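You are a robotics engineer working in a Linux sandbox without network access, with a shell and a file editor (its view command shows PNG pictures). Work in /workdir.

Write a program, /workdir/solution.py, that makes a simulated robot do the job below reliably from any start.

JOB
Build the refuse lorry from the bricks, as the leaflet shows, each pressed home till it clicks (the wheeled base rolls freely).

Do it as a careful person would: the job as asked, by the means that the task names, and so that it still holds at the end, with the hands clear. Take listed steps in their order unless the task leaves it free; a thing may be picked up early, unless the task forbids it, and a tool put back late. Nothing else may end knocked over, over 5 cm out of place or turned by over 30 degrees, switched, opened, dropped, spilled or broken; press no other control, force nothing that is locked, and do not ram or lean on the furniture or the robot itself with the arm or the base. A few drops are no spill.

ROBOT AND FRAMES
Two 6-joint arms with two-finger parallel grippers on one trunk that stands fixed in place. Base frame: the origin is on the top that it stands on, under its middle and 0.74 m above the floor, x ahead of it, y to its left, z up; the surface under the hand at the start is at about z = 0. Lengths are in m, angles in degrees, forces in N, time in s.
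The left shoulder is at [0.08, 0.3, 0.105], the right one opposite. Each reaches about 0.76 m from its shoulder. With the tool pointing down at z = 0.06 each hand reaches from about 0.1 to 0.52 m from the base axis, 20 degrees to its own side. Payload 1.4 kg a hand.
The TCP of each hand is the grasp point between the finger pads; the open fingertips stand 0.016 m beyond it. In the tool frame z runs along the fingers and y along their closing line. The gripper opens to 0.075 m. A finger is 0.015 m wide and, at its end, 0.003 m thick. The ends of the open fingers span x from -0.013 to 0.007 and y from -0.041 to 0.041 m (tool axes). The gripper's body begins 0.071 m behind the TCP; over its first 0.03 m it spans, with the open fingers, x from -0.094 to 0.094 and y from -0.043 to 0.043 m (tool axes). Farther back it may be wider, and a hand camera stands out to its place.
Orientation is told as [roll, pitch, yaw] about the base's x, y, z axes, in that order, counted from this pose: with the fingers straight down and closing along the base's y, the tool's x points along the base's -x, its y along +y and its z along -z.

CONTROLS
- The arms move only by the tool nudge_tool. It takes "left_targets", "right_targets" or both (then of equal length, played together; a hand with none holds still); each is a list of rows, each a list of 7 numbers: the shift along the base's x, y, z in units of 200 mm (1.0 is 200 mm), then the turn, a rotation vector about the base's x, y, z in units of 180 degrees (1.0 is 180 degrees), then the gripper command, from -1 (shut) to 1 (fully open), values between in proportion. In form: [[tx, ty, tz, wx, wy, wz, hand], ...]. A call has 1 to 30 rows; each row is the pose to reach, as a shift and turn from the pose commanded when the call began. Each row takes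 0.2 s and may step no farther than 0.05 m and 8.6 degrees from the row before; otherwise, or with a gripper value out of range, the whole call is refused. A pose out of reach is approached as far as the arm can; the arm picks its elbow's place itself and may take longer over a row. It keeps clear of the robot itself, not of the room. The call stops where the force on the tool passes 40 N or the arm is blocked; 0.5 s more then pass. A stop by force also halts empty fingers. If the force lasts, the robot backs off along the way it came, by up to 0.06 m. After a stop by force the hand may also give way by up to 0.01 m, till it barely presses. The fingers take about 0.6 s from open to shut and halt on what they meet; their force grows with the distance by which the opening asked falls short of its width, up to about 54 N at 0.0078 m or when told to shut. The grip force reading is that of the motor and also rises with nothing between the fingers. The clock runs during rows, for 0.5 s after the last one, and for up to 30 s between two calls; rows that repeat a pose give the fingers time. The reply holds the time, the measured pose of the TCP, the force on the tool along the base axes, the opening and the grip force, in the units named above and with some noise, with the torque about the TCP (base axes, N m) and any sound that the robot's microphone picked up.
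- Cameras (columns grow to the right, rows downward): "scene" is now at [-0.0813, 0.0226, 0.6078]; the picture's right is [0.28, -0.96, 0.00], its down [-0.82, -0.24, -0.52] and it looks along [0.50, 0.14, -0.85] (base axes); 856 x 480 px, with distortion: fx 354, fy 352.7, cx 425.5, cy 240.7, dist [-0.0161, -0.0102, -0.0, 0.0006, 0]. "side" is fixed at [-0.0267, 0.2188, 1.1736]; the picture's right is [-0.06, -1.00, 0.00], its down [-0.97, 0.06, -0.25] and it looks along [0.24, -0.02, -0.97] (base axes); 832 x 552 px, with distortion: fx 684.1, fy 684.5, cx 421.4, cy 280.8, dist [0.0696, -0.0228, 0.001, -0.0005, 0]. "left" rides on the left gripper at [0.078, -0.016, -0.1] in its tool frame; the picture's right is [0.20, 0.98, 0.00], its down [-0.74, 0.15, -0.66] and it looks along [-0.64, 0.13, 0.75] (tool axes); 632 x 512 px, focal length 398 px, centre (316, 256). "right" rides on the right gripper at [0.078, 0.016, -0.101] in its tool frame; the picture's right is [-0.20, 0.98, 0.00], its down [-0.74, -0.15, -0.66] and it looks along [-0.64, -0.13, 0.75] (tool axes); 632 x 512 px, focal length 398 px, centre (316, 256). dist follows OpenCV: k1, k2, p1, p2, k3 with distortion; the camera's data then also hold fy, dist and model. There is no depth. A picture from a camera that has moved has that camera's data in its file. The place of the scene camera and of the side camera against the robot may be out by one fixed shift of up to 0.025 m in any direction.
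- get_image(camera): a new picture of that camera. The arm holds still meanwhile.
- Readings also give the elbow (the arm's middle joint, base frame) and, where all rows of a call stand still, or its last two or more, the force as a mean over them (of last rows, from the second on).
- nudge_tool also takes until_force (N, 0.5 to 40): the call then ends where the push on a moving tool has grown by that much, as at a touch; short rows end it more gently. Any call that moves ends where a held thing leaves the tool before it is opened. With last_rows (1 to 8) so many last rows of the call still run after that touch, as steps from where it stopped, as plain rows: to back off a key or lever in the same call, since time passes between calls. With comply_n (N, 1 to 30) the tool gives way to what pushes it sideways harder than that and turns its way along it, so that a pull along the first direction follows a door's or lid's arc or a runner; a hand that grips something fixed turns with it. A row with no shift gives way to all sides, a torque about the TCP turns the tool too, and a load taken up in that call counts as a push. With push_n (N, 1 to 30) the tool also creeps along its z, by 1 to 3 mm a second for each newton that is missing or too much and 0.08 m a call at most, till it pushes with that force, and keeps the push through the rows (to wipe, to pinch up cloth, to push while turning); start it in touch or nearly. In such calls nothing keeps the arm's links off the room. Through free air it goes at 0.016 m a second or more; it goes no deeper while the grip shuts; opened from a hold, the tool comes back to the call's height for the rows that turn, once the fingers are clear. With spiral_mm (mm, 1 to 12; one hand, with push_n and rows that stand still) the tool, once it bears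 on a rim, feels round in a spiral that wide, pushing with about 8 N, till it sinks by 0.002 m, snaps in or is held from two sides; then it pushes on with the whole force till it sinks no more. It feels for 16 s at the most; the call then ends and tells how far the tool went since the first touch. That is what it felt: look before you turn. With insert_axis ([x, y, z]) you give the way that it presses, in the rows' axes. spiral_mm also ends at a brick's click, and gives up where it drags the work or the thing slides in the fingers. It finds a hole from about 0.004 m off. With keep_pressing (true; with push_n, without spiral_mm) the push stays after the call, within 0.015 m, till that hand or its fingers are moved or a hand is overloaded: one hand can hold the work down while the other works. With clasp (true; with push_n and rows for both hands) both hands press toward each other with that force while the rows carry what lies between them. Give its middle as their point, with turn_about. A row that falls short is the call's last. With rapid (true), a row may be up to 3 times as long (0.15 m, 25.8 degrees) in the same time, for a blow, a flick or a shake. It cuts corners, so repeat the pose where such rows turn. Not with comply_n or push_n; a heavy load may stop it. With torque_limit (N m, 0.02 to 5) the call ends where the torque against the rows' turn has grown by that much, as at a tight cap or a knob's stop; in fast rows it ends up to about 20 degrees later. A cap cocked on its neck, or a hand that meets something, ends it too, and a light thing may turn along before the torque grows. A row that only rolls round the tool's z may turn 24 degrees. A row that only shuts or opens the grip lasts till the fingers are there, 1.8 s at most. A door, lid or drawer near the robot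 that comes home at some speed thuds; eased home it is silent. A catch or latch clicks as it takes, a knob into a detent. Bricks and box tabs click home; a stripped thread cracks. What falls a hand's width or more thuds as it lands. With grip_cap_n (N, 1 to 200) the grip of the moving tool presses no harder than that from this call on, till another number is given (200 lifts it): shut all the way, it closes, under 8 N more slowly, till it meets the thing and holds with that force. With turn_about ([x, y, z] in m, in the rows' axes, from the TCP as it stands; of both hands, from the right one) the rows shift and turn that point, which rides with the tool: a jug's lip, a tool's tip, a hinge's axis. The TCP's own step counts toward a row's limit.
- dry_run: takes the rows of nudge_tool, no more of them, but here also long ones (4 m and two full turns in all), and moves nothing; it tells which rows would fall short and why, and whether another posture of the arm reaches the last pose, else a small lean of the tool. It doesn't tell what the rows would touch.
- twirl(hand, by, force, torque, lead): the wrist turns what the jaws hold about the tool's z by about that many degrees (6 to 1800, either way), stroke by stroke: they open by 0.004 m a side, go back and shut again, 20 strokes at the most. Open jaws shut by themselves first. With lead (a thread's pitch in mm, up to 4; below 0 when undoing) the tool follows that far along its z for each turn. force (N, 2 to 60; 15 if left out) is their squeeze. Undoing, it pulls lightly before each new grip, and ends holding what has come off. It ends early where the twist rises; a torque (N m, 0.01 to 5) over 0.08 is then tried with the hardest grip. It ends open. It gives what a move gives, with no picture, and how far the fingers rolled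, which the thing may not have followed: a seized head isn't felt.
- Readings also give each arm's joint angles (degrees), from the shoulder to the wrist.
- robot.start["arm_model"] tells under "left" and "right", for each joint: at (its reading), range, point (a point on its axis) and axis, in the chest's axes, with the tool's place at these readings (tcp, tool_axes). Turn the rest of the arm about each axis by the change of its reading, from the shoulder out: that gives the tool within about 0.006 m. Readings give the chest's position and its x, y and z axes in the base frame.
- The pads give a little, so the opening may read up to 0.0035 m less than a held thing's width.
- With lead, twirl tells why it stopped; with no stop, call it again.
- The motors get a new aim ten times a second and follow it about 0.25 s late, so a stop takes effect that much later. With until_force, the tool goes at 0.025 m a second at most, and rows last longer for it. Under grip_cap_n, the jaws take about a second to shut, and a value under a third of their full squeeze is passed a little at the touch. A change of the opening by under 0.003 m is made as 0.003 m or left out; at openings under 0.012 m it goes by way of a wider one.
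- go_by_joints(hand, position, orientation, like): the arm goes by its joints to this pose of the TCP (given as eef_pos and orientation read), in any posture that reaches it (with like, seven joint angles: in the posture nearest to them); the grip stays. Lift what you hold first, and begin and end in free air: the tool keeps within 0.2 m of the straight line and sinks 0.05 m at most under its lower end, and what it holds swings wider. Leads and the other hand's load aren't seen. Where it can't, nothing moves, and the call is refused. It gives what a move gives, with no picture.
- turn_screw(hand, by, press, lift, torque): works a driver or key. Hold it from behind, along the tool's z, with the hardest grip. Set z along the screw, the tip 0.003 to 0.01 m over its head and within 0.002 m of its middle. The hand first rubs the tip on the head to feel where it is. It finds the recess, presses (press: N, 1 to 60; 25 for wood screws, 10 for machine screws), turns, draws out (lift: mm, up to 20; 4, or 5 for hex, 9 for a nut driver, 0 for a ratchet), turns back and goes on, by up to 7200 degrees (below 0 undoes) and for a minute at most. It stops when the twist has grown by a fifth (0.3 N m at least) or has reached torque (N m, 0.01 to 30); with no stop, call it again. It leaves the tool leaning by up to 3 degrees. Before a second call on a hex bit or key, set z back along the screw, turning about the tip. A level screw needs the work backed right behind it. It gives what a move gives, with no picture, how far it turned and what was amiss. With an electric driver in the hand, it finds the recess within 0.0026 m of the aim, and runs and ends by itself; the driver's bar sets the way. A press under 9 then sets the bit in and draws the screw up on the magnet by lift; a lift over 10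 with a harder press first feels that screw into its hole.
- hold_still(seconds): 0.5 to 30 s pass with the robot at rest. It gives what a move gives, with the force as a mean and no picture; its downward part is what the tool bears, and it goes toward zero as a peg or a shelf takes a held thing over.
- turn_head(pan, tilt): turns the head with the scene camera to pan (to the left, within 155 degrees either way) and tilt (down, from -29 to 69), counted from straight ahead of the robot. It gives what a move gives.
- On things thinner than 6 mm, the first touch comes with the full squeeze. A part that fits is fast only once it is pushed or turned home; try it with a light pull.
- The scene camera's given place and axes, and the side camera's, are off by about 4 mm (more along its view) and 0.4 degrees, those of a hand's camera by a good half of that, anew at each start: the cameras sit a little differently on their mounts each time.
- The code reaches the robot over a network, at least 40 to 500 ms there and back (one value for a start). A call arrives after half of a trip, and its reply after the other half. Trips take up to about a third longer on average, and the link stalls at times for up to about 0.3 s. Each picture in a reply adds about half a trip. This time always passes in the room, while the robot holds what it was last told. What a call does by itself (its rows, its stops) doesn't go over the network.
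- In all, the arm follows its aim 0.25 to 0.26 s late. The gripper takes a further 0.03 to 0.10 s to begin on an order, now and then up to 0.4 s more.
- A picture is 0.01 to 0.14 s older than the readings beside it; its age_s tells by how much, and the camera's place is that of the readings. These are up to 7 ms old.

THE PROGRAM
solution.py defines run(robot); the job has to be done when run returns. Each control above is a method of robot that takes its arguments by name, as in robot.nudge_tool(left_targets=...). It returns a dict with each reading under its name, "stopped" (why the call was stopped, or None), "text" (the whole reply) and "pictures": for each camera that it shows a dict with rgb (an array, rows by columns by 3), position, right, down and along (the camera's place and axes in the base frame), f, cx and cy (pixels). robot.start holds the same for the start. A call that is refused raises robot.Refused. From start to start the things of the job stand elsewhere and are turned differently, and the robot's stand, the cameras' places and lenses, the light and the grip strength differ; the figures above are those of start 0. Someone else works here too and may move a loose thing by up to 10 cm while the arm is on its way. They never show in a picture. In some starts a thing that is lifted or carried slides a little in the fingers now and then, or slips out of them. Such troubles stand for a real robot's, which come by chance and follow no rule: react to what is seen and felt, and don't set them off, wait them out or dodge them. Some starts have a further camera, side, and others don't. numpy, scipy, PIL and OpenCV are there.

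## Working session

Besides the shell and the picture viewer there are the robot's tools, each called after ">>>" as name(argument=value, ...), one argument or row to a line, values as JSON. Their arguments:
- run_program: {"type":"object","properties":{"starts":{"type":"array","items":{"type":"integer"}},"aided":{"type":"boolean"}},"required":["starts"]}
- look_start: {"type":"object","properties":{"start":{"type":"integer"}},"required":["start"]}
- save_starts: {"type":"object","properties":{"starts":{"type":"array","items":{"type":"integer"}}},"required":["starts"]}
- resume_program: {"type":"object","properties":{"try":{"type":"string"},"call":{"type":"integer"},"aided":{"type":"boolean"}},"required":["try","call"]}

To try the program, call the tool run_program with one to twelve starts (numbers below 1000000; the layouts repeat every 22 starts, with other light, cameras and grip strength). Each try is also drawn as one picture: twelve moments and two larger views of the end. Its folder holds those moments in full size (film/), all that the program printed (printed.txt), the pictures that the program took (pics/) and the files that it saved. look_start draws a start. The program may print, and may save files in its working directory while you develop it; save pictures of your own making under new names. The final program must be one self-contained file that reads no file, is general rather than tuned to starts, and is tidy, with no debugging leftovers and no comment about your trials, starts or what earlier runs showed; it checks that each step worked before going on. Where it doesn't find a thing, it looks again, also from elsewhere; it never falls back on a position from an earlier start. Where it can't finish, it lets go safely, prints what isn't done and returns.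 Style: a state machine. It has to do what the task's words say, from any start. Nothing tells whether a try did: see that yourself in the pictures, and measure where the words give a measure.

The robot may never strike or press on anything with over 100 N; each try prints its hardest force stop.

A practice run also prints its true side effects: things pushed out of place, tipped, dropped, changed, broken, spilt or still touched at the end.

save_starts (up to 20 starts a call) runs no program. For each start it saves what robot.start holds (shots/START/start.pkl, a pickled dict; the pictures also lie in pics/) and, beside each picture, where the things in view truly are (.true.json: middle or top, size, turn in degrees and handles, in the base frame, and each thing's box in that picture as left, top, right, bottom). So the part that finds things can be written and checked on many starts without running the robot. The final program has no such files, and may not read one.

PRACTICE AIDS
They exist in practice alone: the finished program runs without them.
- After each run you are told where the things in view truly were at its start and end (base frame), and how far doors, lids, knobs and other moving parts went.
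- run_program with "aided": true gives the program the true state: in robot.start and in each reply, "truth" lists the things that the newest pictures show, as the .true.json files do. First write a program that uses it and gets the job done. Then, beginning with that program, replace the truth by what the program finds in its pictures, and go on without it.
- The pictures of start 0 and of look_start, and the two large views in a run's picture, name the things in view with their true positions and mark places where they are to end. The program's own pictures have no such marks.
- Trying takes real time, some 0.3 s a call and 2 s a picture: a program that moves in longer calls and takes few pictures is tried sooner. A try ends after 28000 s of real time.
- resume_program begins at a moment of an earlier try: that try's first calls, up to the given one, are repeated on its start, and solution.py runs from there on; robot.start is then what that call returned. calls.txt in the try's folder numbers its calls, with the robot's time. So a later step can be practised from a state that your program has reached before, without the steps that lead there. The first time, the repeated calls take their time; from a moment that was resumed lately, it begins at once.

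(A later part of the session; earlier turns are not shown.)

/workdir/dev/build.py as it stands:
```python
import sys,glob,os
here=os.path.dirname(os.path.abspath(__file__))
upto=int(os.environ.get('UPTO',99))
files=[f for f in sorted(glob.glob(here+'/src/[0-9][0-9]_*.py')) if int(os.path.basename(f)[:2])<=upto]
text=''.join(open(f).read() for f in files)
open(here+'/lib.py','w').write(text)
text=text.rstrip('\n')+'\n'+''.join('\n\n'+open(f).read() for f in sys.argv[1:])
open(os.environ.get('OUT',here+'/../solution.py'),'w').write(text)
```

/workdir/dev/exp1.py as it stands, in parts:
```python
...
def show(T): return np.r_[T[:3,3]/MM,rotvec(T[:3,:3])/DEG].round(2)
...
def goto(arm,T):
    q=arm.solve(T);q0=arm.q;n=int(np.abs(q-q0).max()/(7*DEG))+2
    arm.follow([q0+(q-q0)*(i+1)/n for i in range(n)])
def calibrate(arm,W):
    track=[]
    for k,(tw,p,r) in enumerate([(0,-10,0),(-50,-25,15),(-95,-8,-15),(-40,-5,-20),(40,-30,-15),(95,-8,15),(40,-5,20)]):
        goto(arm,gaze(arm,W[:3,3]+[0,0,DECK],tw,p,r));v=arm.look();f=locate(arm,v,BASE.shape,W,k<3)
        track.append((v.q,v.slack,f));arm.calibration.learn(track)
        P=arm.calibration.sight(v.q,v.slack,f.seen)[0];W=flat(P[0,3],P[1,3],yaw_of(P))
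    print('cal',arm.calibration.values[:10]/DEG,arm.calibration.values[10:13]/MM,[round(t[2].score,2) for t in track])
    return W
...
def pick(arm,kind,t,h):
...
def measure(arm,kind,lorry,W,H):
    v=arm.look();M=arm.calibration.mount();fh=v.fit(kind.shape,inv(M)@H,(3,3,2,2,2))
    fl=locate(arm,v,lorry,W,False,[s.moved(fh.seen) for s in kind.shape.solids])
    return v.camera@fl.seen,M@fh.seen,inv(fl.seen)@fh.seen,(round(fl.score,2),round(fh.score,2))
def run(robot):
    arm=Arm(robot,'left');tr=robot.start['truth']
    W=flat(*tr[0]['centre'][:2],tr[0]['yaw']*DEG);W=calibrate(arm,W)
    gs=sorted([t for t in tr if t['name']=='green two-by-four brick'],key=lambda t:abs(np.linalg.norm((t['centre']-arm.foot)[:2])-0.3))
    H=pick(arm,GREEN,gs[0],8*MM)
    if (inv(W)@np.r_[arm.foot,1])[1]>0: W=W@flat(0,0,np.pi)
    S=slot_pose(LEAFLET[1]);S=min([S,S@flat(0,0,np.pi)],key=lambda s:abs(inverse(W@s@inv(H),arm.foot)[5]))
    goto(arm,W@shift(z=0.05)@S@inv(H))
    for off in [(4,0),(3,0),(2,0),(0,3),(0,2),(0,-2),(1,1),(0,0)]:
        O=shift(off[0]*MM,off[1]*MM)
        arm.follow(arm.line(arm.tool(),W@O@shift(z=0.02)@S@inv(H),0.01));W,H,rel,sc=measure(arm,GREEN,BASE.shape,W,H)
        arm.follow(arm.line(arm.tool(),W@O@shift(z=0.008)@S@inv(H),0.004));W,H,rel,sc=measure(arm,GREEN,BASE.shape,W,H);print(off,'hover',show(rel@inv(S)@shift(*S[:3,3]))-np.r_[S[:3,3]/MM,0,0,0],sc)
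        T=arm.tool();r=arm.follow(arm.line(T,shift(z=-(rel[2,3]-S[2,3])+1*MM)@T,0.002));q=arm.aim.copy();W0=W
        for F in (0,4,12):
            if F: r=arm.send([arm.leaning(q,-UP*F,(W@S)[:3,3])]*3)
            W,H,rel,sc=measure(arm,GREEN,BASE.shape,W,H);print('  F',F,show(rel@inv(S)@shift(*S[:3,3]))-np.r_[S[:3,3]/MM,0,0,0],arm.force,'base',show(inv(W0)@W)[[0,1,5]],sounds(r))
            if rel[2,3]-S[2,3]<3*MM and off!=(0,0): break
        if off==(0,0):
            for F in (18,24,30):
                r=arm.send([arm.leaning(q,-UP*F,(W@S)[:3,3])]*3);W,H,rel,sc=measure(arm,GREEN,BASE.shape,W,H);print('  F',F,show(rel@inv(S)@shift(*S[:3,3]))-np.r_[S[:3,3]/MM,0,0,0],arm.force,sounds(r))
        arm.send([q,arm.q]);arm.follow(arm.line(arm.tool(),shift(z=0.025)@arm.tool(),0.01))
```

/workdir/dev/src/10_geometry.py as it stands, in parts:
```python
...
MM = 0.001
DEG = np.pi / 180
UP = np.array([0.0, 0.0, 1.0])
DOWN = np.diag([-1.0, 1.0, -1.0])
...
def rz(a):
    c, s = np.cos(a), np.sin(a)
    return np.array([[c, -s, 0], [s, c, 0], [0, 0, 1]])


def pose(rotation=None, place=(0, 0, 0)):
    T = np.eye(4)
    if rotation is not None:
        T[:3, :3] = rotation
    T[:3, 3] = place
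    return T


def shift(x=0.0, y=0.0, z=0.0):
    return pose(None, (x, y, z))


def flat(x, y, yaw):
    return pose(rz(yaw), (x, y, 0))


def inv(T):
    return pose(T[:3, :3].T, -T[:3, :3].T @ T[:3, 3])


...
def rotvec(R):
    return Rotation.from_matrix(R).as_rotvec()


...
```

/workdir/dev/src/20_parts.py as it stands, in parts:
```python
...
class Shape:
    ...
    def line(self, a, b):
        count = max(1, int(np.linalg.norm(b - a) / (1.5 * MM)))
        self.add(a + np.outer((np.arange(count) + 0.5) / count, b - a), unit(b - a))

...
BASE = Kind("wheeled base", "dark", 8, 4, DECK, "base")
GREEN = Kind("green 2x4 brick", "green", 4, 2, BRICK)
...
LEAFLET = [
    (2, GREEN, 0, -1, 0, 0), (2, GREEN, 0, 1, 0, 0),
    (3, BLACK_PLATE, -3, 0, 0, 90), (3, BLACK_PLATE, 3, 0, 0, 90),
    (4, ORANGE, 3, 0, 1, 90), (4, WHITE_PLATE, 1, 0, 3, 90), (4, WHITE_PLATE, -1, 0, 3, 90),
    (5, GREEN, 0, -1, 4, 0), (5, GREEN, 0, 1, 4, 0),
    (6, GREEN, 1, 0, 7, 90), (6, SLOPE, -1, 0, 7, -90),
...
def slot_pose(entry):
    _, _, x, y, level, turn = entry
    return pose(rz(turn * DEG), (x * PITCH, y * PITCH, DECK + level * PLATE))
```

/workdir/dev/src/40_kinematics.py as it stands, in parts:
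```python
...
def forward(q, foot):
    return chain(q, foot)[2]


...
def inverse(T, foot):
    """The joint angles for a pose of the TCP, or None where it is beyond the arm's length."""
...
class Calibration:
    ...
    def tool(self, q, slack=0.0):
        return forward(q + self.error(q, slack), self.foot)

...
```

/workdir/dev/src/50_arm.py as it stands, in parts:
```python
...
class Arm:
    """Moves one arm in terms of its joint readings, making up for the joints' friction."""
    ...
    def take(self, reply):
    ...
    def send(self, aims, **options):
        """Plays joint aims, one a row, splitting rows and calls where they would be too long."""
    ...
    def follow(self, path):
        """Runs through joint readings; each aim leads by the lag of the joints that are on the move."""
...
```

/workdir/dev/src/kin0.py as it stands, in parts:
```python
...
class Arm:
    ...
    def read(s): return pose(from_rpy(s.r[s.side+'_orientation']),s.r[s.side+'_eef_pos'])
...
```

View /workdir/shots/9/pics/000_scene.png

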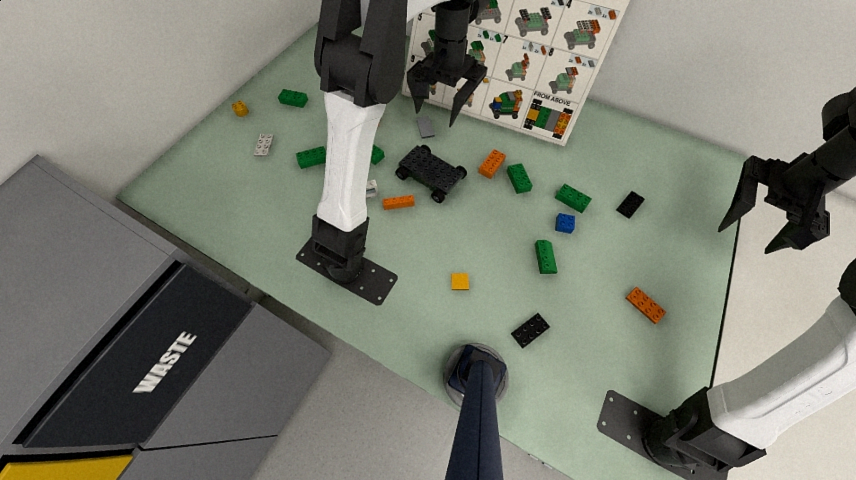

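```bash
cd /workdir && ls runs runs/008_start9 runs/008_start9/pics | head -80; cat runs/008_start9/printed.txt | head -60; ls shots/9/pics; head -c 1500 runs/008_start9/calls.txt
```

```text
runs:
003_start1
004_start1
005_start0
006_start0
006_start3
006_start8
007_start3
008_start9

runs/008_start9:
calls.txt
film
film.png
pics
printed.txt
solution.py

runs/008_start9/pics:
000_left.json
000_left.png
000_right.json
000_right.png
000_scene.json
000_scene.png
000_side.json
000_side.png
002_left.json
002_left.png
004_left.json
004_left.png
007_left.json
007_left.png
010_left.json
010_left.png
012_left.json
012_left.png
015_left.json
015_left.png
017_left.json
017_left.png
021_left.json
021_left.png
026_left.json
026_left.png
030_left.json
030_left.png
032_left.json
032_left.png
034_left.json
034_left.png
036_left.json
036_left.png
039_left.json
039_left.png
043_left.json
043_left.png
045_left.json
045_left.png
048_left.json
048_left.png
050_left.json
050_left.png
052_left.json
052_left.png
057_left.json
057_left.png
059_left.json
059_left.png
061_left.json
061_left.png
064_left.json
064_left.png
066_left.json
066_left.png
070_left.json
070_left.png
073_left.json
073_left.png
075_left.json
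cal [-0.1  -0.4   1.16  2.46  0.41 -0.72 -0.41 -0.08 -0.2  -0.21] [-3.23  0.57 -1.38] [np.float64(0.88), np.float64(0.86), np.float64(0.84), np.float64(0.87), np.float64(0.86), np.float64(0.88), np.float64(0.84)]
brick [-14.01  -7.1    0.33   0.83   1.5   -0.45] 0.85
at [ 2.48  2.03  0.16 -0.04  0.21 -0.12]
gap 0.0627 56.0
in hand [-0.32 -0.81  2.13  0.26  1.56  0.2 ] 0.77
(4, 0) hover [ 4.39  0.41  6.5   0.04 -0.11  0.11] (np.float64(0.86), np.float64(0.85))
  F 0 [ 4.84  1.92  4.16  0.37 -0.01 -0.22] [ 1.3 -0.1  5.2] base [ 1.27 -0.19  0.05] []
  F 4 [ 4.84  1.91  4.17  0.39  0.02 -0.21] [ 2.2  0.3 10.6] base [ 1.26 -0.2   0.05] []
  F 12 [ 4.82  1.89  4.16  0.34  0.04 -0.21] [ 0.8  0.5 16.5] base [ 1.42 -0.3   0.03] []
(3, 0) hover [ 2.69 -1.67  8.49 -0.21  0.01  0.22] (np.float64(0.86), np.float64(0.85))
  F 0 [ 1.03 -2.65  4.11 -0.15  0.06  0.58] [ 0.1 -0.2  5.2] base [-0.03 -0.62 -0.02] []
  F 4 [ 1.06 -2.65  4.12 -0.15  0.01  0.58] [-0.1 -0.3  8.8] base [-0.03 -0.52 -0.01] []
  F 12 [ 1.03 -2.64  4.1  -0.14  0.02  0.59] [-0.9 -0.1 15.6] base [-0.45 -0.51 -0.08] []
(2, 0) hover [ 1.72 -0.08  6.43 -0.03  0.04 -0.06] (np.float64(0.86), np.float64(0.85))
  F 0 [ 1.67  0.1   4.07  0.05  0.03 -0.09] [ 0.1 -0.5  6.1] base [ 0.62 -0.38  0.07] []
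  F 4 [ 1.66  0.09  3.98  0.01  0.24 -0.07] [0.2 0.4 8.7] base [ 0.37 -0.22  0.04] []
  F 12 [ 1.68  0.08  4.    0.02  0.18 -0.15] [-0.5  0.3 15.6] base [0.29 0.15 0.03] []
(0, 3) hover [ 0.21  2.2   7.9  -0.24  0.2  -0.09] (np.float64(0.86), np.float64(0.85))
  F 0 [ 0.18  2.88  4.06 -0.05  0.17 -0.12] [-1.  -0.6  3.2] base [ 0.11 -0.58  0.02] []
  F 4 [ 0.16  2.86  4.03 -0.09  0.13 -0.08] [-0.8  0.6  8.7] base [ 0.05 -0.56  0.05] []
  F 12 [ 0.14  2.81  4.03 -0.17  0.05  0.02] [ 0.6 -0.3 15.7] base [-0.86 -0.23  0.04] []
(0, 2) hover [ 0.97  2.77  7.9   0.06  0.01 -0.14] (np.float64(0.85), np.float64(0.85))
  F 0 [ 0.96  3.23  4.07  0.11  0.06 -0.1 ] [ 1.  -0.6  5.2] base [-0.34 -0.37 -0.01] []
  F 4 [0.88 3.25 4.08 0.12 0.09 0.23] [ 1.2 -0.8 10.5] base [-2.14 -0.51 -0.09] []
  F 12 [0.86 3.26 4.06 0.09 0.08 0.25] [ 0.8 -1.  16.5] base [-2.44 -0.37 -0.08] []
(0, -2) hover [-0.52 -1.46  8.33  0.21  0.07 -0.26] (np.float64(0.85), np.float64(0.86))
  F 0 [-2.   -0.07  4.04  0.52  0.06  0.14] [ 2.  -0.5  4.3] base [-0.03 -0.87 -0.04] []
  F 4 [-2.   -0.09  4.02  0.51  0.    0.14] [ 0.4 -0.8  9.2] base [-0.06 -0.81 -0.03] []
  F 12 [-2.02 -0.07  3.93  0.42  0.02  0.17] [ 2.2 -0.5 17.8] base [-0.33 -0.88 -0.01] []
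(1, 1) hover [-0.03  0.85  8.06 -0.23 -0.1   0.12] (np.float64(0.86), np.float64(0.85))
  F 0 [-0.75  0.92  4.04 -0.26 -0.06  0.3 ] [ 1.2 -0.4  4.9] base [ 0.35 -0.48 -0.13] []
  F 4 [-0.77  0.93  3.98 -0.24  0.01  0.33] [ 0.9 -0.2  8.7] base [-0.01 -0.43 -0.12] []
  F 12 [-0.75  0.93  4.   -0.25  0.02  0.35] [ 0.2  0.8 14. ] base [-0.66 -0.35 -0.06] []
(0, 0) hover [ 0.6  -0.9   8.07 -0.08  0.05  0.11] (np.float64(0.85), np.float64(0.86))
  F 0 [ 1.21 -1.84  4.1  -0.2   0.06 -0.03] [-0.4  0.2  5.1] base [0.18 0.23 0.07] []
  F 4 [ 1.23 -1.86  4.07 -0.19  0.13 -0.05] [ 0.7  0.1 10.5] base [0.13 0.26 0.07] []
  F 12 [ 1.21 -1.88  4.1  -0.17  0.12 -0.18] [-0.2  0.4 16.6] base [0.71 0.06 0.04] []
  F 18 [ 1.2  -1.88  4.11 -0.12  0.15 -0.17] [-1.5  0.7 20.9] []
  F 24 [ 1.17 -1.86  4.07 -0.11  0.19 -0.14] [-0.4  0.6 26. ] []
  F 30 [ 1.19 -1.86  4.06 -0.11  0.16 -0.16] [-2.7 -0.3 29.4] []
000_left.json
000_left.png
000_left.true.json
000_right.json
000_right.png
000_right.true.json
000_scene.json
000_scene.png
000_scene.true.json
000_side.json
000_side.png
000_side.true.json
1 2.0 s nudge_tool
2 2.1 s get_image
3 5.0 s nudge_tool
4 5.1 s get_image
5 8.5 s nudge_tool
6 8.6 s get_image
7 11.2 s nudge_tool
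8 11.3 s get_image
9 14.2 s nudge_tool
10 14.3 s get_image
11 17.9 s nudge_tool
12 18.0 s get_image
13 20.7 s nudge_tool
14 20.8 s get_image
15 23.9 s nudge_tool
16 25.1 s nudge_tool
17 25.2 s get_image
18 27.2 s nudge_tool
19 29.0 s nudge_tool
20 30.6 s nudge_tool
21 30.7 s get_image
22 33.4 s nudge_tool
23 34.6 s nudge_tool
24 34.7 s get_image
25 36.2 s nudge_tool
26 36.3 s get_image
27 37.6 s nudge_tool
28 37.7 s get_image
29 39.0 s nudge_tool
30 39.1 s get_image
31 40.4 s nudge_tool
32 40.5 s get_image
33 41.7 s nudge_tool
34 42.9 s nudge_tool
35 43.7 s nudge_tool
36 43.8 s get_image
37 45.1 s nudge_tool
38 45.2 s get_image
39 46.8 s nudge_tool
40 46.9 s get_image
41 48.2 s nudge_tool
42 48.3 s get_image
43 49.6 s nudge_tool
44 49.7 s get_image
45 50.8 s nudge_tool
46 52.0 s nudge_tool
47 52.8 s nudge_tool
48 52.9 s get_image
49 54.3 s nudge_tool
50 54.4 s get_image
51 55.7 s nudge_tool
52 55.8 s get_image
53 57.1 s nudge_tool
54 57.2 s get_image
55 58.5 s nudge_tool
56 58.6 s get_image
57 59.7 s nudge_tool
58 61.0 s nudge_tool
59 62.0 s nudge_tool
60 62.1 s get_image
61 63.4 s nudge_tool
62 63.5 s get_image
63 65.0 s nudge_tool
64 65.1 s get_image
65 66.4 s nudge_tool
66 66.5 s get_image
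67 67.8 s nudge_tool
68 68.0 s get_image
69 69.1 s nudge_tool
70 70.3 s nudge_tool
71 71.1 s nudge_tool
72 71.2 s get_image
73 72.5 s nudge_tool
74 72.6 s ge
```

```bash
cd /workdir && python3 - <<'E'
s=open('dev/exp1.py').read()
head=s[:s.index('def run(robot):')]
open('dev/exph.py','w').write(head)
E
cat > dev/exp2.py <<'E'
def resync(arm):
    r=arm.reply
    r=arm.take(arm.robot.go_by_joints(hand=arm.side,position=list(r[arm.side+'_eef_pos']),orientation=list(r[arm.side+'_orientation'])))
    return r
def err(rel,S): return (show(rel@inv(S)@shift(*S[:3,3]))-np.r_[S[:3,3]/MM,0,0,0]).round(2)
def run(robot):
    arm=Arm(robot,'left');tr=robot.start['truth']
    W=flat(*tr[0]['centre'][:2],tr[0]['yaw']*DEG);W=calibrate(arm,W)
    gs=sorted([t for t in tr if t['name']=='green two-by-four brick'],key=lambda t:abs(np.linalg.norm((t['centre']-arm.foot)[:2])-0.3))
    H=pick(arm,GREEN,gs[0],8*MM)
    if (inv(W)@np.r_[arm.foot,1])[1]>0: W=W@flat(0,0,np.pi)
    S=slot_pose(LEAFLET[0]);S=min([S,S@flat(0,0,np.pi)],key=lambda s:abs(inverse(W@s@inv(H),arm.foot)[5]))
    goto(arm,W@shift(z=0.05)@S@inv(H))
    O=shift(1*MM,1*MM)
    arm.follow(arm.line(arm.tool(),W@O@shift(z=0.02)@S@inv(H),0.01));W,H,rel,sc=measure(arm,GREEN,BASE.shape,W,H)
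    arm.follow(arm.line(arm.tool(),W@O@shift(z=0.008)@S@inv(H),0.004));W,H,rel,sc=measure(arm,GREEN,BASE.shape,W,H);print('hover',err(rel,S),sc)
    T=arm.tool();r=arm.follow(arm.line(T,shift(z=-(rel[2,3]-S[2,3])+1*MM)@T,0.002));W0=W
    W,H,rel,sc=measure(arm,GREEN,BASE.shape,W,H);print('touch',err(rel,S),arm.force)
    ax=(arm.stated[:3,:3]@arm.tool()[:3,:3].T@-UP)
    r=arm.take(robot.nudge_tool(left_targets=[[0,0,0,0,0,0,-1]]*5,push_n=20,spiral_mm=3,insert_axis=[0,0,-1]))
    print(r['text']);print({k:v for k,v in r.items() if k not in('text','truth','pictures') and not k.startswith('right')})
    W,H,rel,sc=measure(arm,GREEN,BASE.shape,W,H);print('after',err(rel,S),arm.force,'base',show(inv(W0)@W),sc)
    r=arm.take(robot.nudge_tool(left_targets=[[0,0,0,0,0,0,-1]]*15,push_n=30))
    print(r['text'])
    W,H,rel,sc=measure(arm,GREEN,BASE.shape,W,H);print('after',err(rel,S),arm.force,'base',show(inv(W0)@W),sc)
E
python3 dev/build.py dev/exph.py dev/exp2.py
```

```text
(no output)
```

>>> run_program(
  starts=[9],
  aided=true,
)

```text
start 9: the program ran to its end; ended at 58 s after 32 calls; force stops 0; side effects: lorry is still touched; picture: runs/009_start9/film.png
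truly, at the start (base frame, m): dark grey wheeled base middle [0.329, 0.262, 0.018], turned 81.0 degrees; green two-by-four brick middle [0.318, 0.416, 0.012], turned -102.0 degrees; green two-by-four brick middle [0.42, -0.027, 0.012], turned -99.0 degrees; black two-by-four building plate middle [0.47, -0.139, 0.005], turned -14.0 degrees; black two-by-four building plate middle [0.12, -0.053, 0.005], turned 154.0 degrees; orange two-by-four brick middle [0.42, 0.158, 0.012], turned -5.0 degrees; white two-by-four building plate middle [0.218, 0.646, 0.005], turned -152.0 degrees; white two-by-four building plate middle [0.445, 0.546, 0.005], turned -179.0 degrees; green two-by-four brick middle [0.369, 0.681, 0.012], turned 104.0 degrees; green two-by-four brick middle [0.24, 0.519, 0.012], turned -40.0 degrees; green two-by-four sloped brick middle [0.265, -0.027, 0.012], turned -60.0 degrees; green two-by-four brick middle [0.413, 0.091, 0.012], turned 43.0 degrees; orange one-by-four brick middle [0.425, 0.469, 0.012], turned -150.0 degrees; orange one-by-four brick middle [0.232, 0.286, 0.012], turned 129.0 degrees; white one-by-four window frame middle [0.213, 0.362, 0.021], turned -43.0 degrees; grey two-by-four building tile middle [0.45, 0.345, 0.003], turned -138.0 degrees
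truly, at the end (base frame, m): dark grey wheeled base middle [0.329, 0.265, 0.018], turned 81.0 degrees; green two-by-four brick middle [0.318, 0.416, 0.012], turned -102.0 degrees; green two-by-four brick middle [0.42, -0.027, 0.012], turned -99.0 degrees; black two-by-four building plate middle [0.47, -0.139, 0.005], turned -14.0 degrees; black two-by-four building plate middle [0.12, -0.053, 0.005], turned 154.0 degrees; orange two-by-four brick middle [0.42, 0.158, 0.012], turned -5.0 degrees; white two-by-four building plate middle [0.218, 0.646, 0.005], turned -152.0 degrees; white two-by-four building plate middle [0.445, 0.546, 0.005], turned -179.0 degrees; green two-by-four brick middle [0.369, 0.681, 0.012], turned 104.0 degrees; green two-by-four brick middle [0.316, 0.265, 0.048], turned -99.0 degrees; green two-by-four sloped brick middle [0.265, -0.027, 0.012], turned -60.0 degrees; green two-by-four brick middle [0.413, 0.091, 0.012], turned 43.0 degrees; orange one-by-four brick middle [0.425, 0.469, 0.012], turned -150.0 degrees; orange one-by-four brick middle [0.232, 0.286, 0.012], turned 129.0 degrees; white one-by-four window frame middle [0.213, 0.362, 0.021], turned -43.0 degrees; grey two-by-four building tile middle [0.45, 0.345, 0.003], turned -138.0 degrees
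88.4, -0.7]
left_elbow: [0.1111, 0.2929, 0.367]
right_eef_pos: [0.3985, -0.2942, 0.1218]
right_orientation: [0.6, 1.1, -0.1]
right_contact_force: [0.1, -0.4, 0.3]
right_mean force: [0.02, 0.01, 0.06]
right_moment: [0.01, -0.02, 0.02]
right_finger_gap: 0.075
right_finger_force: 0.0
right_joint angles: [0.6, 25.9, 0.0, 73.6, 81.6, 89.4, 0.7]
right_elbow: [0.1951, -0.299, 0.3421]
left joints allow a turn about the tool's z of: [120.0, -120.0]
the left tool went since the first touch: [0.0004, 0.0028, -0.0001]
chest position: [-0.0001, -0.0001, 0.105]
chest axes: [[1.0, 0.0, 0.0001], [0.0, 1.0, 0.0001], [-0.0001, -0.0001, 1.0]]
head pan, tilt: [29.5, 62.9]
{'stopped': None, 't': 54.3, 'left_eef_pos': [0.3177, 0.2621, 0.0565], 'left_orientation': [-1.6, -2.5, -8.2], 'left_contact_force': [-1.3, 0.1, 6.8], 'left_mean force': [0.2, 0.01, 8.86], 'left_moment': [0.15, -0.05, 0.04], 'left_finger_gap': 0.0627, 'left_finger_force': 56.1, 'left_joint angles': [7.5, 6.8, 0.0, 112.8, 57.9, 88.4, -0.7], 'left_elbow': [0.1111, 0.2929, 0.367], "left joints allow a turn about the tool's z of": [120.0, -120.0], 'the left tool went since the first touch': [0.0004, 0.0028, -0.0001], 'chest position': [-0.0001, -0.0001, 0.105], 'chest axes': [[1.0, 0.0, 0.0001], [0.0, 1.0, 0.0001], [-0.0001, -0.0001, 1.0]], 'head pan, tilt': [29.5, 62.9]}
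after [ 2.43  3.09  4.3   0.02  0.01 -0.03] [-1.3  0.1  6.8] base [-2.42 -0.38 -0.47 -0.07 -0.07 -0.26] (np.float64(0.76), np.float64(0.86))
t: 58.2
left_eef_pos: [0.3159, 0.2613, 0.0529]
left_orientation: [-1.6, -2.3, -8.2]
left_contact_force: [1.1, 0.3, 29.8]
left_mean force: [0.35, -0.05, 24.85]
left_moment: [0.1, 0.22, 0.0]
left_finger_gap: 0.0627
left_finger_force: 55.4
left_joint angles: [7.6, 6.9, 0.0, 113.6, 57.2, 88.4, -0.6]
left_elbow: [0.1111, 0.2929, 0.367]
right_eef_pos: [0.3985, -0.2942, 0.1218]
right_orientation: [0.6, 1.1, -0.1]
right_contact_force: [-0.1, -0.4, 0.8]
right_mean force: [0.14, 0.04, 0.02]
right_moment: [-0.02, 0.02, -0.01]
right_finger_gap: 0.075
right_finger_force: 0.1
right_joint angles: [0.6, 25.9, 0.0, 73.6, 81.6, 89.4, 0.7]
right_elbow: [0.1951, -0.299, 0.3421]
left joints allow a turn about the tool's z of: [120.0, -120.0]
chest position: [-0.0001, -0.0001, 0.105]
chest axes: [[1.0, 0.0, 0.0003], [0.0, 1.0, 0.0003], [-0.0003, -0.0003, 1.0]]
head pan, tilt: [29.5, 62.9]
after [ 2.4   3.09  4.3   0.19 -0.06 -0.09] [ 1.1  0.3 29.8] base [-2.23 -2.65 -3.99 -0.43 -0.03 -0.1 ] (np.float64(0.77), np.float64(0.87))
```

```bash
cd /workdir && cat runs/009_start9/printed.txt | cut -c1-400 | head -40; cat runs/009_start9/calls.txt | tail -12; ls runs/009_start9/pics | tail
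```

```text
cal [-0.   -0.41  1.15  2.44  0.41 -0.63 -0.54 -0.08 -0.22 -0.21] [-3.14  0.66 -1.58] [np.float64(0.88), np.float64(0.86), np.float64(0.83), np.float64(0.86), np.float64(0.86), np.float64(0.88), np.float64(0.84)]
brick [-14.34  -7.51   0.77   0.82   1.36  -0.22] 0.85
at [ 3.51  1.88  0.99 -0.13  0.2   0.13]
gap 0.0627 55.9
in hand [-0.23  0.54  2.89  0.2   1.29  0.37] 0.77
hover [ 2.48  1.6   6.38  0.21 -0.26 -0.19] (np.float64(0.77), np.float64(0.86))
touch [ 2.46  3.34  4.37  0.7  -0.05 -0.16] [ 1.1 -0.3  5.1]
t: 54.3
left_eef_pos: [0.3177, 0.2621, 0.0565]
left_orientation: [-1.6, -2.5, -8.2]
left_contact_force: [-1.3, 0.1, 6.8]
left_mean force: [0.2, 0.01, 8.86]
left_moment: [0.15, -0.05, 0.04]
left_finger_gap: 0.0627
left_finger_force: 56.1
left_joint angles: [7.5, 6.8, 0.0, 112.8, 57.9, 88.4, -0.7]
left_elbow: [0.1111, 0.2929, 0.367]
right_eef_pos: [0.3985, -0.2942, 0.1218]
right_orientation: [0.6, 1.1, -0.1]
right_contact_force: [0.1, -0.4, 0.3]
right_mean force: [0.02, 0.01, 0.06]
right_moment: [0.01, -0.02, 0.02]
right_finger_gap: 0.075
right_finger_force: 0.0
right_joint angles: [0.6, 25.9, 0.0, 73.6, 81.6, 89.4, 0.7]
right_elbow: [0.1951, -0.299, 0.3421]
left joints allow a turn about the tool's z of: [120.0, -120.0]
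the left tool went since the first touch: [0.0004, 0.0028, -0.0001]
chest position: [-0.0001, -0.0001, 0.105]
chest axes: [[1.0, 0.0, 0.0001], [0.0, 1.0, 0.0001], [-0.0001, -0.0001, 1.0]]
head pan, tilt: [29.5, 62.9]
{'stopped': None, 't': 54.3, 'left_eef_pos': [0.3177, 0.2621, 0.0565], 'left_orientation': [-1.6, -2.5, -8.2], 'left_contact_force': [-1.3, 0.1, 6.8], 'left_mean force': [0.2, 0.01, 8.86], 'left_moment': [0.15, -0.05, 0.04], 'left_finger_gap': 0.0627, 'left_finger_force': 56.1, 'left_joint angles': [7.5, 6.8, 0.0, 112.8, 57.9, 88.4, -0.7], 'left_elbow': [0.1111, 0.2929, 0.367], "left joints allow 
after [ 2.43  3.09  4.3   0.02  0.01 -0.03] [-1.3  0.1  6.8] base [-2.42 -0.38 -0.47 -0.07 -0.07 -0.26] (np.float64(0.76), np.float64(0.86))
t: 58.2
left_eef_pos: [0.3159, 0.2613, 0.0529]
left_orientation: [-1.6, -2.3, -8.2]
left_contact_force: [1.1, 0.3, 29.8]
left_mean force: [0.35, -0.05, 24.85]
left_moment: [0.1, 0.22, 0.0]
left_finger_gap: 0.0627
21 30.5 s get_image
22 33.2 s nudge_tool
23 34.4 s nudge_tool
24 34.5 s get_image
25 35.9 s nudge_tool
26 36.0 s get_image
27 37.3 s nudge_tool
28 37.4 s get_image
29 54.3 s nudge_tool
30 54.4 s get_image
31 58.2 s nudge_tool
32 58.3 s get_image
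030_left.json
030_left.png
032_left.json
032_left.png
034_left.json
034_left.png
037_left.json
037_left.png
039_left.json
039_left.png
```

```bash
cd /workdir && cat > dev/exp3.py <<'E'
def run(robot):
    arm=Arm(robot,'left');rng=np.random.default_rng(0);log=[]
    T=pose(rz(0.1)@DOWN,[0.34,0.30,0.10]);goto(arm,T);q0=arm.q.copy()
    def rec(tag,*a):
        log.append((tag,a,arm.aim.copy(),arm.q.copy(),np.array(arm.reply['left_joint angles'])))
    # pulses
    for joints in ([3,4,5],[0,2]):
        m=np.zeros(6);m[joints]=1
        for width in (1,2):
            for amp in np.arange(0.7,2.3,0.15):
                for s in (1,1,-1,-1):
                    c=arm.q.copy();rec('pre')
                    arm.send([c]+[c+m*s*amp*DEG]*width+[c]);rec('pulse',joints,width,amp,s)
    # approaches
    for n in (1,3,8):
        for k in range(14):
            d=rng.uniform(-0.7,0.7,6)*DEG*(k>=5);t=q0+d;b=t-3*DEG
            arm.send([b,b,b]+[b+(t-b)*(i+1)/n for i in range(n)]);rec('approach',n,k)
    pickle.dump(log,open('log.pkl','wb'))
E
python3 dev/build.py dev/exph.py dev/exp3.py
```

```text
(no output)
```

>>> run_program(
  starts=[9],
  aided=true,
)

```text
start 9: the program ran to its end; ended at 329 s after 219 calls; force stops 0; side effects: none; picture: runs/010_start9/film.png
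truly, at the start (base frame, m): dark grey wheeled base middle [0.329, 0.262, 0.018], turned 81.0 degrees; green two-by-four brick middle [0.318, 0.416, 0.012], turned -102.0 degrees; green two-by-four brick middle [0.42, -0.027, 0.012], turned -99.0 degrees; black two-by-four building plate middle [0.47, -0.139, 0.005], turned -14.0 degrees; black two-by-four building plate middle [0.12, -0.053, 0.005], turned 154.0 degrees; orange two-by-four brick middle [0.42, 0.158, 0.012], turned -5.0 degrees; white two-by-four building plate middle [0.218, 0.646, 0.005], turned -152.0 degrees; white two-by-four building plate middle [0.445, 0.546, 0.005], turned -179.0 degrees; green two-by-four brick middle [0.369, 0.681, 0.012], turned 104.0 degrees; green two-by-four brick middle [0.24, 0.519, 0.012], turned -40.0 degrees; green two-by-four sloped brick middle [0.265, -0.027, 0.012], turned -60.0 degrees; green two-by-four brick middle [0.413, 0.091, 0.012], turned 43.0 degrees; orange one-by-four brick middle [0.425, 0.469, 0.012], turned -150.0 degrees; orange one-by-four brick middle [0.232, 0.286, 0.012], turned 129.0 degrees; white one-by-four window frame middle [0.213, 0.362, 0.021], turned -43.0 degrees; grey two-by-four building tile middle [0.45, 0.345, 0.003], turned -138.0 degrees
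truly, at the end (base frame, m): dark grey wheeled base middle [0.329, 0.262, 0.018], turned 81.0 degrees; green two-by-four brick middle [0.318, 0.416, 0.012], turned -102.0 degrees; green two-by-four brick middle [0.42, -0.027, 0.012], turned -99.0 degrees; black two-by-four building plate middle [0.47, -0.139, 0.005], turned -14.0 degrees; black two-by-four building plate middle [0.12, -0.053, 0.005], turned 154.0 degrees; orange two-by-four brick middle [0.42, 0.158, 0.012], turned -5.0 degrees; white two-by-four building plate middle [0.218, 0.646, 0.005], turned -152.0 degrees; white two-by-four building plate middle [0.445, 0.546, 0.005], turned -179.0 degrees; green two-by-four brick middle [0.369, 0.681, 0.012], turned 104.0 degrees; green two-by-four brick middle [0.24, 0.519, 0.012], turned -40.0 degrees; green two-by-four sloped brick middle [0.265, -0.027, 0.012], turned -60.0 degrees; green two-by-four brick middle [0.413, 0.091, 0.012], turned 43.0 degrees; orange one-by-four brick middle [0.425, 0.469, 0.012], turned -150.0 degrees; orange one-by-four brick middle [0.232, 0.286, 0.012], turned 129.0 degrees; white one-by-four window frame middle [0.213, 0.362, 0.021], turned -43.0 degrees; grey two-by-four building tile middle [0.45, 0.345, 0.003], turned -138.0 degrees
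```

```bash
cd /workdir && cat > /tmp/a3.py <<'E'
import pickle,numpy as np
np.set_printoptions(precision=2,suppress=True,linewidth=220)
L=pickle.load(open('runs/010_start9/log.pkl','rb'));D=np.pi/180
rows={}
for i,(tag,a,aim,q,j) in enumerate(L):
    if tag=='pulse':
        joints,w,amp,s=a
        rows.setdefault((tuple(joints),w,round(amp,2)),[]).append((q-L[i-1][3])/D*s)
for k,v in rows.items():
    v=np.array(v);print(k,*[v[:,j] for j in k[0]],'others',np.abs(np.delete(v,k[0],1)).max(0))
for tag,a,aim,q,j in L:
    if tag=='approach': print(a,(aim-q)/D)
E
python3 /tmp/a3.py
```

```text
((3, 4, 5), 1, np.float64(0.7)) [-0.09 -0.   -0.    0.15] [-0.12 -0.    0.   -0.01] [ 0.13  0.   -0.05  0.03] others [0.13 0.09 0.32]
((3, 4, 5), 1, np.float64(0.85)) [ 0.1   0.21  0.   -0.02] [-0.01 -0.02 -0.    0.1 ] [-0.06  0.02  0.07 -0.02] others [0.06 0.07 0.07]
((3, 4, 5), 1, np.float64(1.0)) [ 0.22 -0.02 -0.02 -0.  ] [ 0.08 -0.   -0.   -0.  ] [-0.03  0.07  0.21  0.04] others [0.07 0.07 0.08]
((3, 4, 5), 1, np.float64(1.15)) [0.21 0.06 0.4  0.28] [ 0.08 -0.01  0.07  0.07] [ 0.3   0.2  -0.04  0.21] others [0.2  0.07 0.1 ]
((3, 4, 5), 1, np.float64(1.3)) [0.16 0.16 0.1  0.2 ] [ 0.08  0.09 -0.01  0.08] [0.16 0.16 0.23 0.32] others [0.14 0.05 0.08]
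((3, 4, 5), 1, np.float64(1.45)) [0.32 0.23 0.18 0.09] [0.07 0.08 0.08 0.18] [ 0.08 -0.    0.3   0.44] others [0.04 0.08 0.08]
((3, 4, 5), 1, np.float64(1.6)) [0.18 0.18 0.43 0.44] [0.18 0.08 0.16 0.16] [0.21 0.21 0.27 0.23] others [0.11 0.1  0.06]
((3, 4, 5), 1, np.float64(1.75)) [0.46 0.33 0.18 0.08] [0.27 0.16 0.27 0.28] [0.23 0.25 0.6  0.38] others [0.12 0.1  0.13]
((3, 4, 5), 1, np.float64(1.9)) [0.7  0.64 0.17 0.39] [0.25 0.35 0.26 0.37] [0.34 0.33 0.53 0.4 ] others [0.17 0.07 0.07]
((3, 4, 5), 1, np.float64(2.05)) [0.64 0.4  0.63 0.67] [0.34 0.25 0.42 0.44] [0.63 0.38 0.81 0.76] others [0.14 0.11 0.11]
((3, 4, 5), 1, np.float64(2.2)) [0.51 0.65 0.44 0.51] [0.45 0.44 0.55 0.56] [0.59 0.55 0.51 0.44] others [0.09 0.05 0.04]
((3, 4, 5), 2, np.float64(0.7)) [ 0.11  0.12  0.08 -0.02] [-0.02 -0.    0.1  -0.  ] [ 0.17 -0.   -0.04 -0.  ] others [0.07 0.08 0.09]
((3, 4, 5), 2, np.float64(0.85)) [0.4  0.11 0.11 0.15] [ 0.08 -0.    0.09 -0.02] [ 0.07 -0.08  0.12  0.24] others [0.18 0.06 0.07]
((3, 4, 5), 2, np.float64(1.0)) [0.36 0.45 0.33 0.21] [0.17 0.17 0.17 0.17] [0.3  0.22 0.27 0.46] others [0.13 0.06 0.05]
((3, 4, 5), 2, np.float64(1.15)) [0.64 0.58 0.16 0.32] [0.16 0.13 0.17 0.17] [0.31 0.56 0.35 0.26] others [0.15 0.06 0.07]
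((3, 4, 5), 2, np.float64(1.3)) [0.43 0.58 0.42 0.44] [0.16 0.15 0.35 0.35] [0.27 0.35 0.44 0.55] others [0.14 0.07 0.05]
((3, 4, 5), 2, np.float64(1.45)) [0.53 0.57 0.69 0.72] [0.45 0.42 0.33 0.43] [0.41 0.61 0.42 0.59] others [0.17 0.06 0.03]
((3, 4, 5), 2, np.float64(1.6)) [0.47 0.56 0.46 0.3 ] [0.37 0.43 0.53 0.45] [0.29 0.63 0.68 0.69] others [0.12 0.06 0.12]
((3, 4, 5), 2, np.float64(1.75)) [0.5  0.56 0.45 0.61] [0.72 0.53 0.73 0.73] [0.87 0.65 0.69 0.67] others [0.17 0.06 0.07]
((3, 4, 5), 2, np.float64(1.9)) [0.44 0.39 1.   0.9 ] [0.65 0.64 0.7  0.63] [0.45 0.66 0.77 0.79] others [0.08 0.05 0.12]
((3, 4, 5), 2, np.float64(2.05)) [0.57 0.93 0.86 0.9 ] [0.75 0.61 0.9  0.83] [0.74 0.74 1.1  0.96] others [0.14 0.06 0.06]
((3, 4, 5), 2, np.float64(2.2)) [0.7  0.37 0.73 0.77] [0.85 0.77 0.83 0.75] [0.73 0.44 1.1  1.13] others [0.05 0.1  0.05]
((0, 2), 1, np.float64(0.7)) [ 0.15 -0.14  0.04  0.07] [ 0.03  0.   -0.    0.12] others [0.04 0.08 0.1  0.05]
((0, 2), 1, np.float64(0.85)) [ 0.07 -0.04  0.05 -0.  ] [0.24 0.   0.06 0.02] others [0.09 0.09 0.   0.07]
((0, 2), 1, np.float64(1.0)) [ 0.21  0.14 -0.02  0.07] [ 0.01  0.02 -0.06  0.01] others [0.07 0.09 0.   0.04]
((0, 2), 1, np.float64(1.15)) [0.2  0.11 0.17 0.16] [0.5  0.25 0.05 0.21] others [0.02 0.09 0.   0.09]
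((0, 2), 1, np.float64(1.3)) [ 0.28  0.14 -0.08  0.1 ] [ 0.05  0.02  0.35 -0.02] others [0.04 0.04 0.   0.04]
((0, 2), 1, np.float64(1.45)) [0.32 0.39 0.09 0.26] [ 0.35  0.73 -0.05  0.04] others [0.02 0.04 0.   0.04]
((0, 2), 1, np.float64(1.6)) [0.47 0.38 0.39 0.24] [0.29 0.46 0.07 0.21] others [0.06 0.05 0.1  0.06]
((0, 2), 1, np.float64(1.75)) [0.48 0.34 0.25 0.19] [0.14 0.43 0.37 0.86] others [0.1  0.04 0.09 0.05]
((0, 2), 1, np.float64(1.9)) [0.69 0.85 0.45 0.3 ] [0.42 0.61 0.58 0.32] others [0.02 0.12 0.01 0.1 ]
((0, 2), 1, np.float64(2.05)) [0.29 0.41 0.38 0.41] [0.73 0.95 0.36 0.01] others [0.08 0.08 0.01 0.09]
((0, 2), 1, np.float64(2.2)) [0.41 0.45 0.5  0.19] [0.94 1.14 0.65 0.73] others [0.12 0.06 0.01 0.09]
((0, 2), 2, np.float64(0.7)) [ 0.1  -0.03  0.15  0.22] [0.15 0.05 0.06 0.  ] others [0.04 0.08 0.01 0.1 ]
((0, 2), 2, np.float64(0.85)) [0.14 0.1  0.42 0.1 ] [0.27 0.16 0.1  0.04] others [0.12 0.03 0.09 0.12]
((0, 2), 2, np.float64(1.0)) [0.12 0.07 0.39 0.21] [0.23 0.2  0.05 0.09] others [0.05 0.05 0.1  0.03]
((0, 2), 2, np.float64(1.15)) [0.35 0.36 0.24 0.24] [0.32 0.75 0.06 0.04] others [0.13 0.09 0.01 0.06]
((0, 2), 2, np.float64(1.3)) [0.34 0.38 0.19 0.33] [0.54 0.4  0.1  0.54] others [0.07 0.07 0.11 0.08]
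((0, 2), 2, np.float64(1.45)) [0.52 0.46 0.5  0.52] [0.51 0.39 0.92 0.75] others [0.08 0.06 0.1  0.04]
((0, 2), 2, np.float64(1.6)) [0.37 0.28 0.5  0.48] [0.76 0.72 0.27 0.14] others [0.06 0.04 0.09 0.07]
((0, 2), 2, np.float64(1.75)) [0.24 0.31 0.37 0.02] [0.71 0.98 0.92 0.87] others [0.08 0.1  0.01 0.06]
((0, 2), 2, np.float64(1.9)) [0.24 0.27 0.39 0.32] [1.15 1.07 0.48 0.66] others [0.05 0.05 0.02 0.07]
((0, 2), 2, np.float64(2.05)) [0.31 0.5  0.37 0.07] [0.91 0.72 0.34 0.58] others [0.05 0.05 0.02 0.1 ]
((0, 2), 2, np.float64(2.2)) [0.22 0.38 0.35 0.18] [1.25 1.3  0.72 0.85] others [0.04 0.05 0.02 0.12]
(1, 0) [0.19 0.93 0.68 0.54 0.75 0.81]
(1, 1) [-0.03  0.7   0.3   1.07  1.06  0.93]
(1, 2) [-0.29  0.88  0.17  1.12  1.06  1.19]
(1, 3) [0.13 0.52 0.86 0.66 0.76 1.07]
(1, 4) [0.25 0.76 1.02 0.39 1.05 0.85]
(1, 5) [0.17 0.97 0.42 0.62 0.98 0.83]
(1, 6) [0.34 0.64 0.6  0.87 0.92 0.99]
(1, 7) [0.39 1.02 0.64 0.5  0.78 0.81]
(1, 8) [0.16 0.87 0.64 0.72 1.02 0.94]
(1, 9) [-0.17  1.14 -0.09  0.97  0.9   1.52]
(1, 10) [-0.06  1.15  0.33  0.92  0.89  1.07]
(1, 11) [ 0.12  1.54 -0.62  0.91  0.73  0.75]
(1, 12) [-0.16  1.26 -0.02  1.14  0.83  1.17]
(1, 13) [0.02 1.1  0.35 0.81 0.9  1.21]
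(3, 0) [0.24 1.27 0.31 0.68 0.84 0.86]
(3, 1) [0.08 0.81 0.17 1.08 0.86 1.02]
(3, 2) [-0.02  0.95  0.6   0.6   0.95  1.02]
(3, 3) [0.18 0.96 0.91 0.19 0.76 0.92]
(3, 4) [0.43 1.14 0.61 0.41 0.85 0.77]
(3, 5) [ 0.18  1.48 -0.1   0.75  0.74  0.87]
(3, 6) [ 0.15  1.37 -0.19  1.03  0.85  0.77]
(3, 7) [0.48 0.81 0.95 0.29 0.79 0.64]
(3, 8) [0.23 0.64 1.1  0.45 0.77 0.99]
(3, 9) [0.17 0.38 0.55 1.01 0.86 0.97]
(3, 10) [0.08 0.8  0.83 0.43 0.96 1.05]
(3, 11) [0.47 1.   0.64 0.47 0.68 0.63]
(3, 12) [0.57 1.2  0.2  0.75 0.73 0.36]
(3, 13) [0.09 0.44 0.89 0.75 0.98 1.  ]
(8, 0) [0.29 0.47 0.68 0.62 0.87 0.71]
(8, 1) [0.31 1.09 0.62 0.26 0.86 0.69]
(8, 2) [0.36 0.93 0.39 0.94 0.93 0.54]
(8, 3) [0.33 0.93 0.59 0.64 0.85 0.77]
(8, 4) [0.43 0.94 0.61 0.81 0.84 0.87]
(8, 5) [0.17 1.15 0.15 0.87 0.87 0.97]
(8, 6) [0.13 0.78 0.75 0.54 0.96 0.82]
(8, 7) [0.5  0.78 0.6  0.66 0.65 0.5 ]
(8, 8) [0.28 0.67 0.77 0.39 0.81 0.72]
(8, 9) [0.09 0.87 0.82 0.46 0.86 0.94]
(8, 10) [0.26 0.92 0.53 0.6  0.86 0.89]
(8, 11) [0.04 0.92 0.71 0.46 0.94 0.97]
(8, 12) [0.12 1.09 0.31 0.76 0.65 0.88]
(8, 13) [0.06 0.64 0.94 0.42 0.83 0.91]
```

```bash
cd /workdir && cat > /tmp/a3.py <<'E'
import pickle,numpy as np,sys
sys.path.insert(0,'dev');from lib import *
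np.set_printoptions(precision=2,suppress=True,linewidth=220)
L=pickle.load(open('runs/010_start9/log.pkl','rb'));D=np.pi/180
foot=np.array([0.06,0.3,0.105]);E=[]
for tag,a,aim,q,j in L:
    if tag=='approach':
        A,B=forward(aim,foot),forward(q,foot);e=np.r_[(A[:3,3]-B[:3,3])/MM,rotvec(A[:3,:3]@B[:3,:3].T)/D];E.append(e)
        print(a,e,(j[[0,1,3,4,5,6]]-q/D))
E=np.array(E);print(E.std(0));print(np.corrcoef(E.T))
E
python3 /tmp/a3.py
```

```text
(1, 0) [-5.4   2.4  -6.4   0.71  2.17  1.  ] [-1.83  0.01 90.01 90.04 90.01  0.03]
(1, 1) [-5.9   2.1  -3.6   1.01  2.1   0.9 ] [-2.25 -0.02 90.03 89.97 90.02 -0.05]
(1, 2) [-5.5   0.6  -3.9   1.    2.2   0.91] [-2.81 -0.04 90.1  89.92 90.02  0.01]
(1, 3) [-6.7   1.9  -5.1   0.72  2.07  1.2 ] [-1.99  0.   89.98 90.06 90.02 -0.  ]
(1, 4) [-6.3   3.5  -7.    1.01  2.2   1.11] [-1.78  0.04 90.05 89.99 90.01  0.08]
(1, 5) [-4.49  2.92 -5.62  0.92  2.03  1.01] [-2.42 -0.1  90.06 90.01 90.01  0.02]
(1, 6) [-6.48  3.44 -4.38  0.89  2.13  1.32] [-1.57  0.07 89.91 90.07 89.98 -0.03]
(1, 7) [-4.94  3.47 -6.65  0.73  2.18  1.21] [-1.76  0.02 90.02 89.95 89.92 -0.04]
(1, 8) [-6.04  2.95 -5.77  1.    2.24  1.1 ] [-0.78 -0.02 89.96 90.09 89.95 -0.02]
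(1, 9) [-3.61  0.54 -4.17  0.86  2.05  1.35] [-2.07  0.01 90.   90.05 90.04  0.07]
(1, 10) [-5.3   1.38 -6.    0.83  2.43  1.03] [-2.05 -0.05 90.03 89.91 89.94 -0.05]
(1, 11) [-1.05  2.15 -4.22  0.71  1.84  0.88] [-1.18  0.   89.99 89.96 89.91 -0.02]
(1, 12) [-4.79  0.66 -4.89  0.79  2.41  1.01] [-2.4   0.   90.01 90.05 90.03 -0.  ]
(1, 13) [-5.04  1.64 -5.73  0.83  2.3   1.23] [-3.43  0.04 90.01 90.01 90.03  0.03]
(3, 0) [-4.3   2.9  -6.5   0.8   2.28  1.11] [-1.78 -0.05 90.04 89.98 90.01 -0.02]
(3, 1) [-5.3   2.   -3.6   0.82  2.08  1.1 ] [-2.14 -0.01 89.99 89.98 90.02  0.05]
(3, 2) [-5.3   1.8  -6.2   0.91  2.19  1.  ] [-2.34 -0.07 90.03 90.   90.02  0.04]
(3, 3) [-4.9   2.3  -7.6   0.72  2.07  1.1 ] [-1.84  0.04 90.03 89.99 90.02  0.04]
(3, 4) [-4.5   3.9  -7.2   0.81  2.18  1.2 ] [-1.4   0.02 90.03 90.01 90.01 -0.  ]
(3, 5) [-2.83  2.31 -5.84  0.69  2.14  1.06] [-2.6  -0.06 90.02 89.96 90.03  0.  ]
(3, 6) [-3.57  2.58 -4.77  0.83  2.24  0.91] [-1.45  0.05 89.99 90.05 90.06 -0.05]
(3, 7) [-5.47  4.06 -7.19  0.72  2.07  1.14] [-2.39 -0.03 90.   89.98 90.03 -0.01]
(3, 8) [-6.88  2.43 -6.75  0.7   2.21  1.22] [-2.63 -0.06 90.12 89.97 90.09  0.03]
(3, 9) [-6.79  2.41 -3.05  0.8   1.97  1.15] [-3.19  0.05 90.   89.98 90.04 -0.01]
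(3, 10) [-5.56  2.28 -6.46  0.93  2.09  1.13] [-1.81  0.01 90.09 89.88 90.04  0.01]
(3, 11) [-4.76  3.82 -6.73  0.67  2.13  1.11] [ 0.03 -0.03 90.05 89.96 89.96 -0.03]
(3, 12) [-4.15  4.54 -5.74  0.67  2.16  0.94] [-2.38 -0.   90.01 89.97 89.96 -0.12]
(3, 13) [-7.3   2.39 -4.69  0.95  2.11  1.08] [-2.02 -0.05 90.03 90.02 89.97  0.02]
(8, 0) [-5.7   3.3  -4.2   0.84  1.78  1.  ] [-1.64 -0.05 90.   90.02 90.04 -0.06]
(8, 1) [-3.9   3.4  -7.1   0.82  1.98  1.  ] [-1.62 -0.03 90.04 89.96 90.02 -0.08]
(8, 2) [-5.8   4.   -5.1   0.89  2.29  0.91] [-1.56  0.01 90.02 89.94 90.   -0.04]
(8, 3) [-5.4   3.4  -6.    0.81  2.18  1.1 ] [-1.6   0.01 90.01 90.04 90.01 -0.  ]
(8, 4) [-6.2   3.8  -6.    0.79  2.38  1.31] [-1.39  0.02 89.94 90.01 90.   -0.01]
(8, 5) [-4.42  2.5  -5.34  0.79  2.2   1.16] [-3.22  0.01 90.03 90.01 89.99  0.03]
(8, 6) [-5.78  2.66 -5.95  0.92  2.09  0.95] [-2.21  0.01 90.03 90.04 90.03  0.01]
(8, 7) [-5.4   3.94 -5.4   0.63  2.05  1.01] [-0.37 -0.09 90.04 89.94 89.99 -0.03]
(8, 8) [-5.23  3.02 -5.47  0.77  1.85  0.99] [-2.77 -0.11 90.11 89.92 89.99 -0.03]
(8, 9) [-5.63  2.2  -6.66  0.84  2.17  1.03] [-0.83 -0.05 90.03 89.97 90.03  0.03]
(8, 10) [-4.98  2.98 -5.74  0.81  2.08  1.15] [-2.21 -0.05 90.06 89.96 90.01 -0.09]
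(8, 11) [-5.12  2.14 -6.54  0.91  2.11  1.02] [-1.01 -0.11 90.06 89.93 90.01  0.01]
(8, 12) [-4.72  1.77 -5.46  0.64  2.17  0.99] [-1.16  0.02 90.01 89.99 89.98 -0.04]
(8, 13) [-6.04  1.89 -6.07  0.78  2.03  0.97] [-2.58  0.04 89.97 90.05 90.06 -0.02]
[1.13 0.94 1.09 0.1  0.13 0.12]
[[ 1.   -0.08 -0.03 -0.33 -0.16 -0.26]
 [-0.08  1.   -0.36 -0.21 -0.13  0.07]
 [-0.03 -0.36  1.    0.23 -0.24 -0.15]
 [-0.33 -0.21  0.23  1.    0.11 -0.09]
 [-0.16 -0.13 -0.24  0.11  1.    0.17]
 [-0.26  0.07 -0.15 -0.09  0.17  1.  ]]
```

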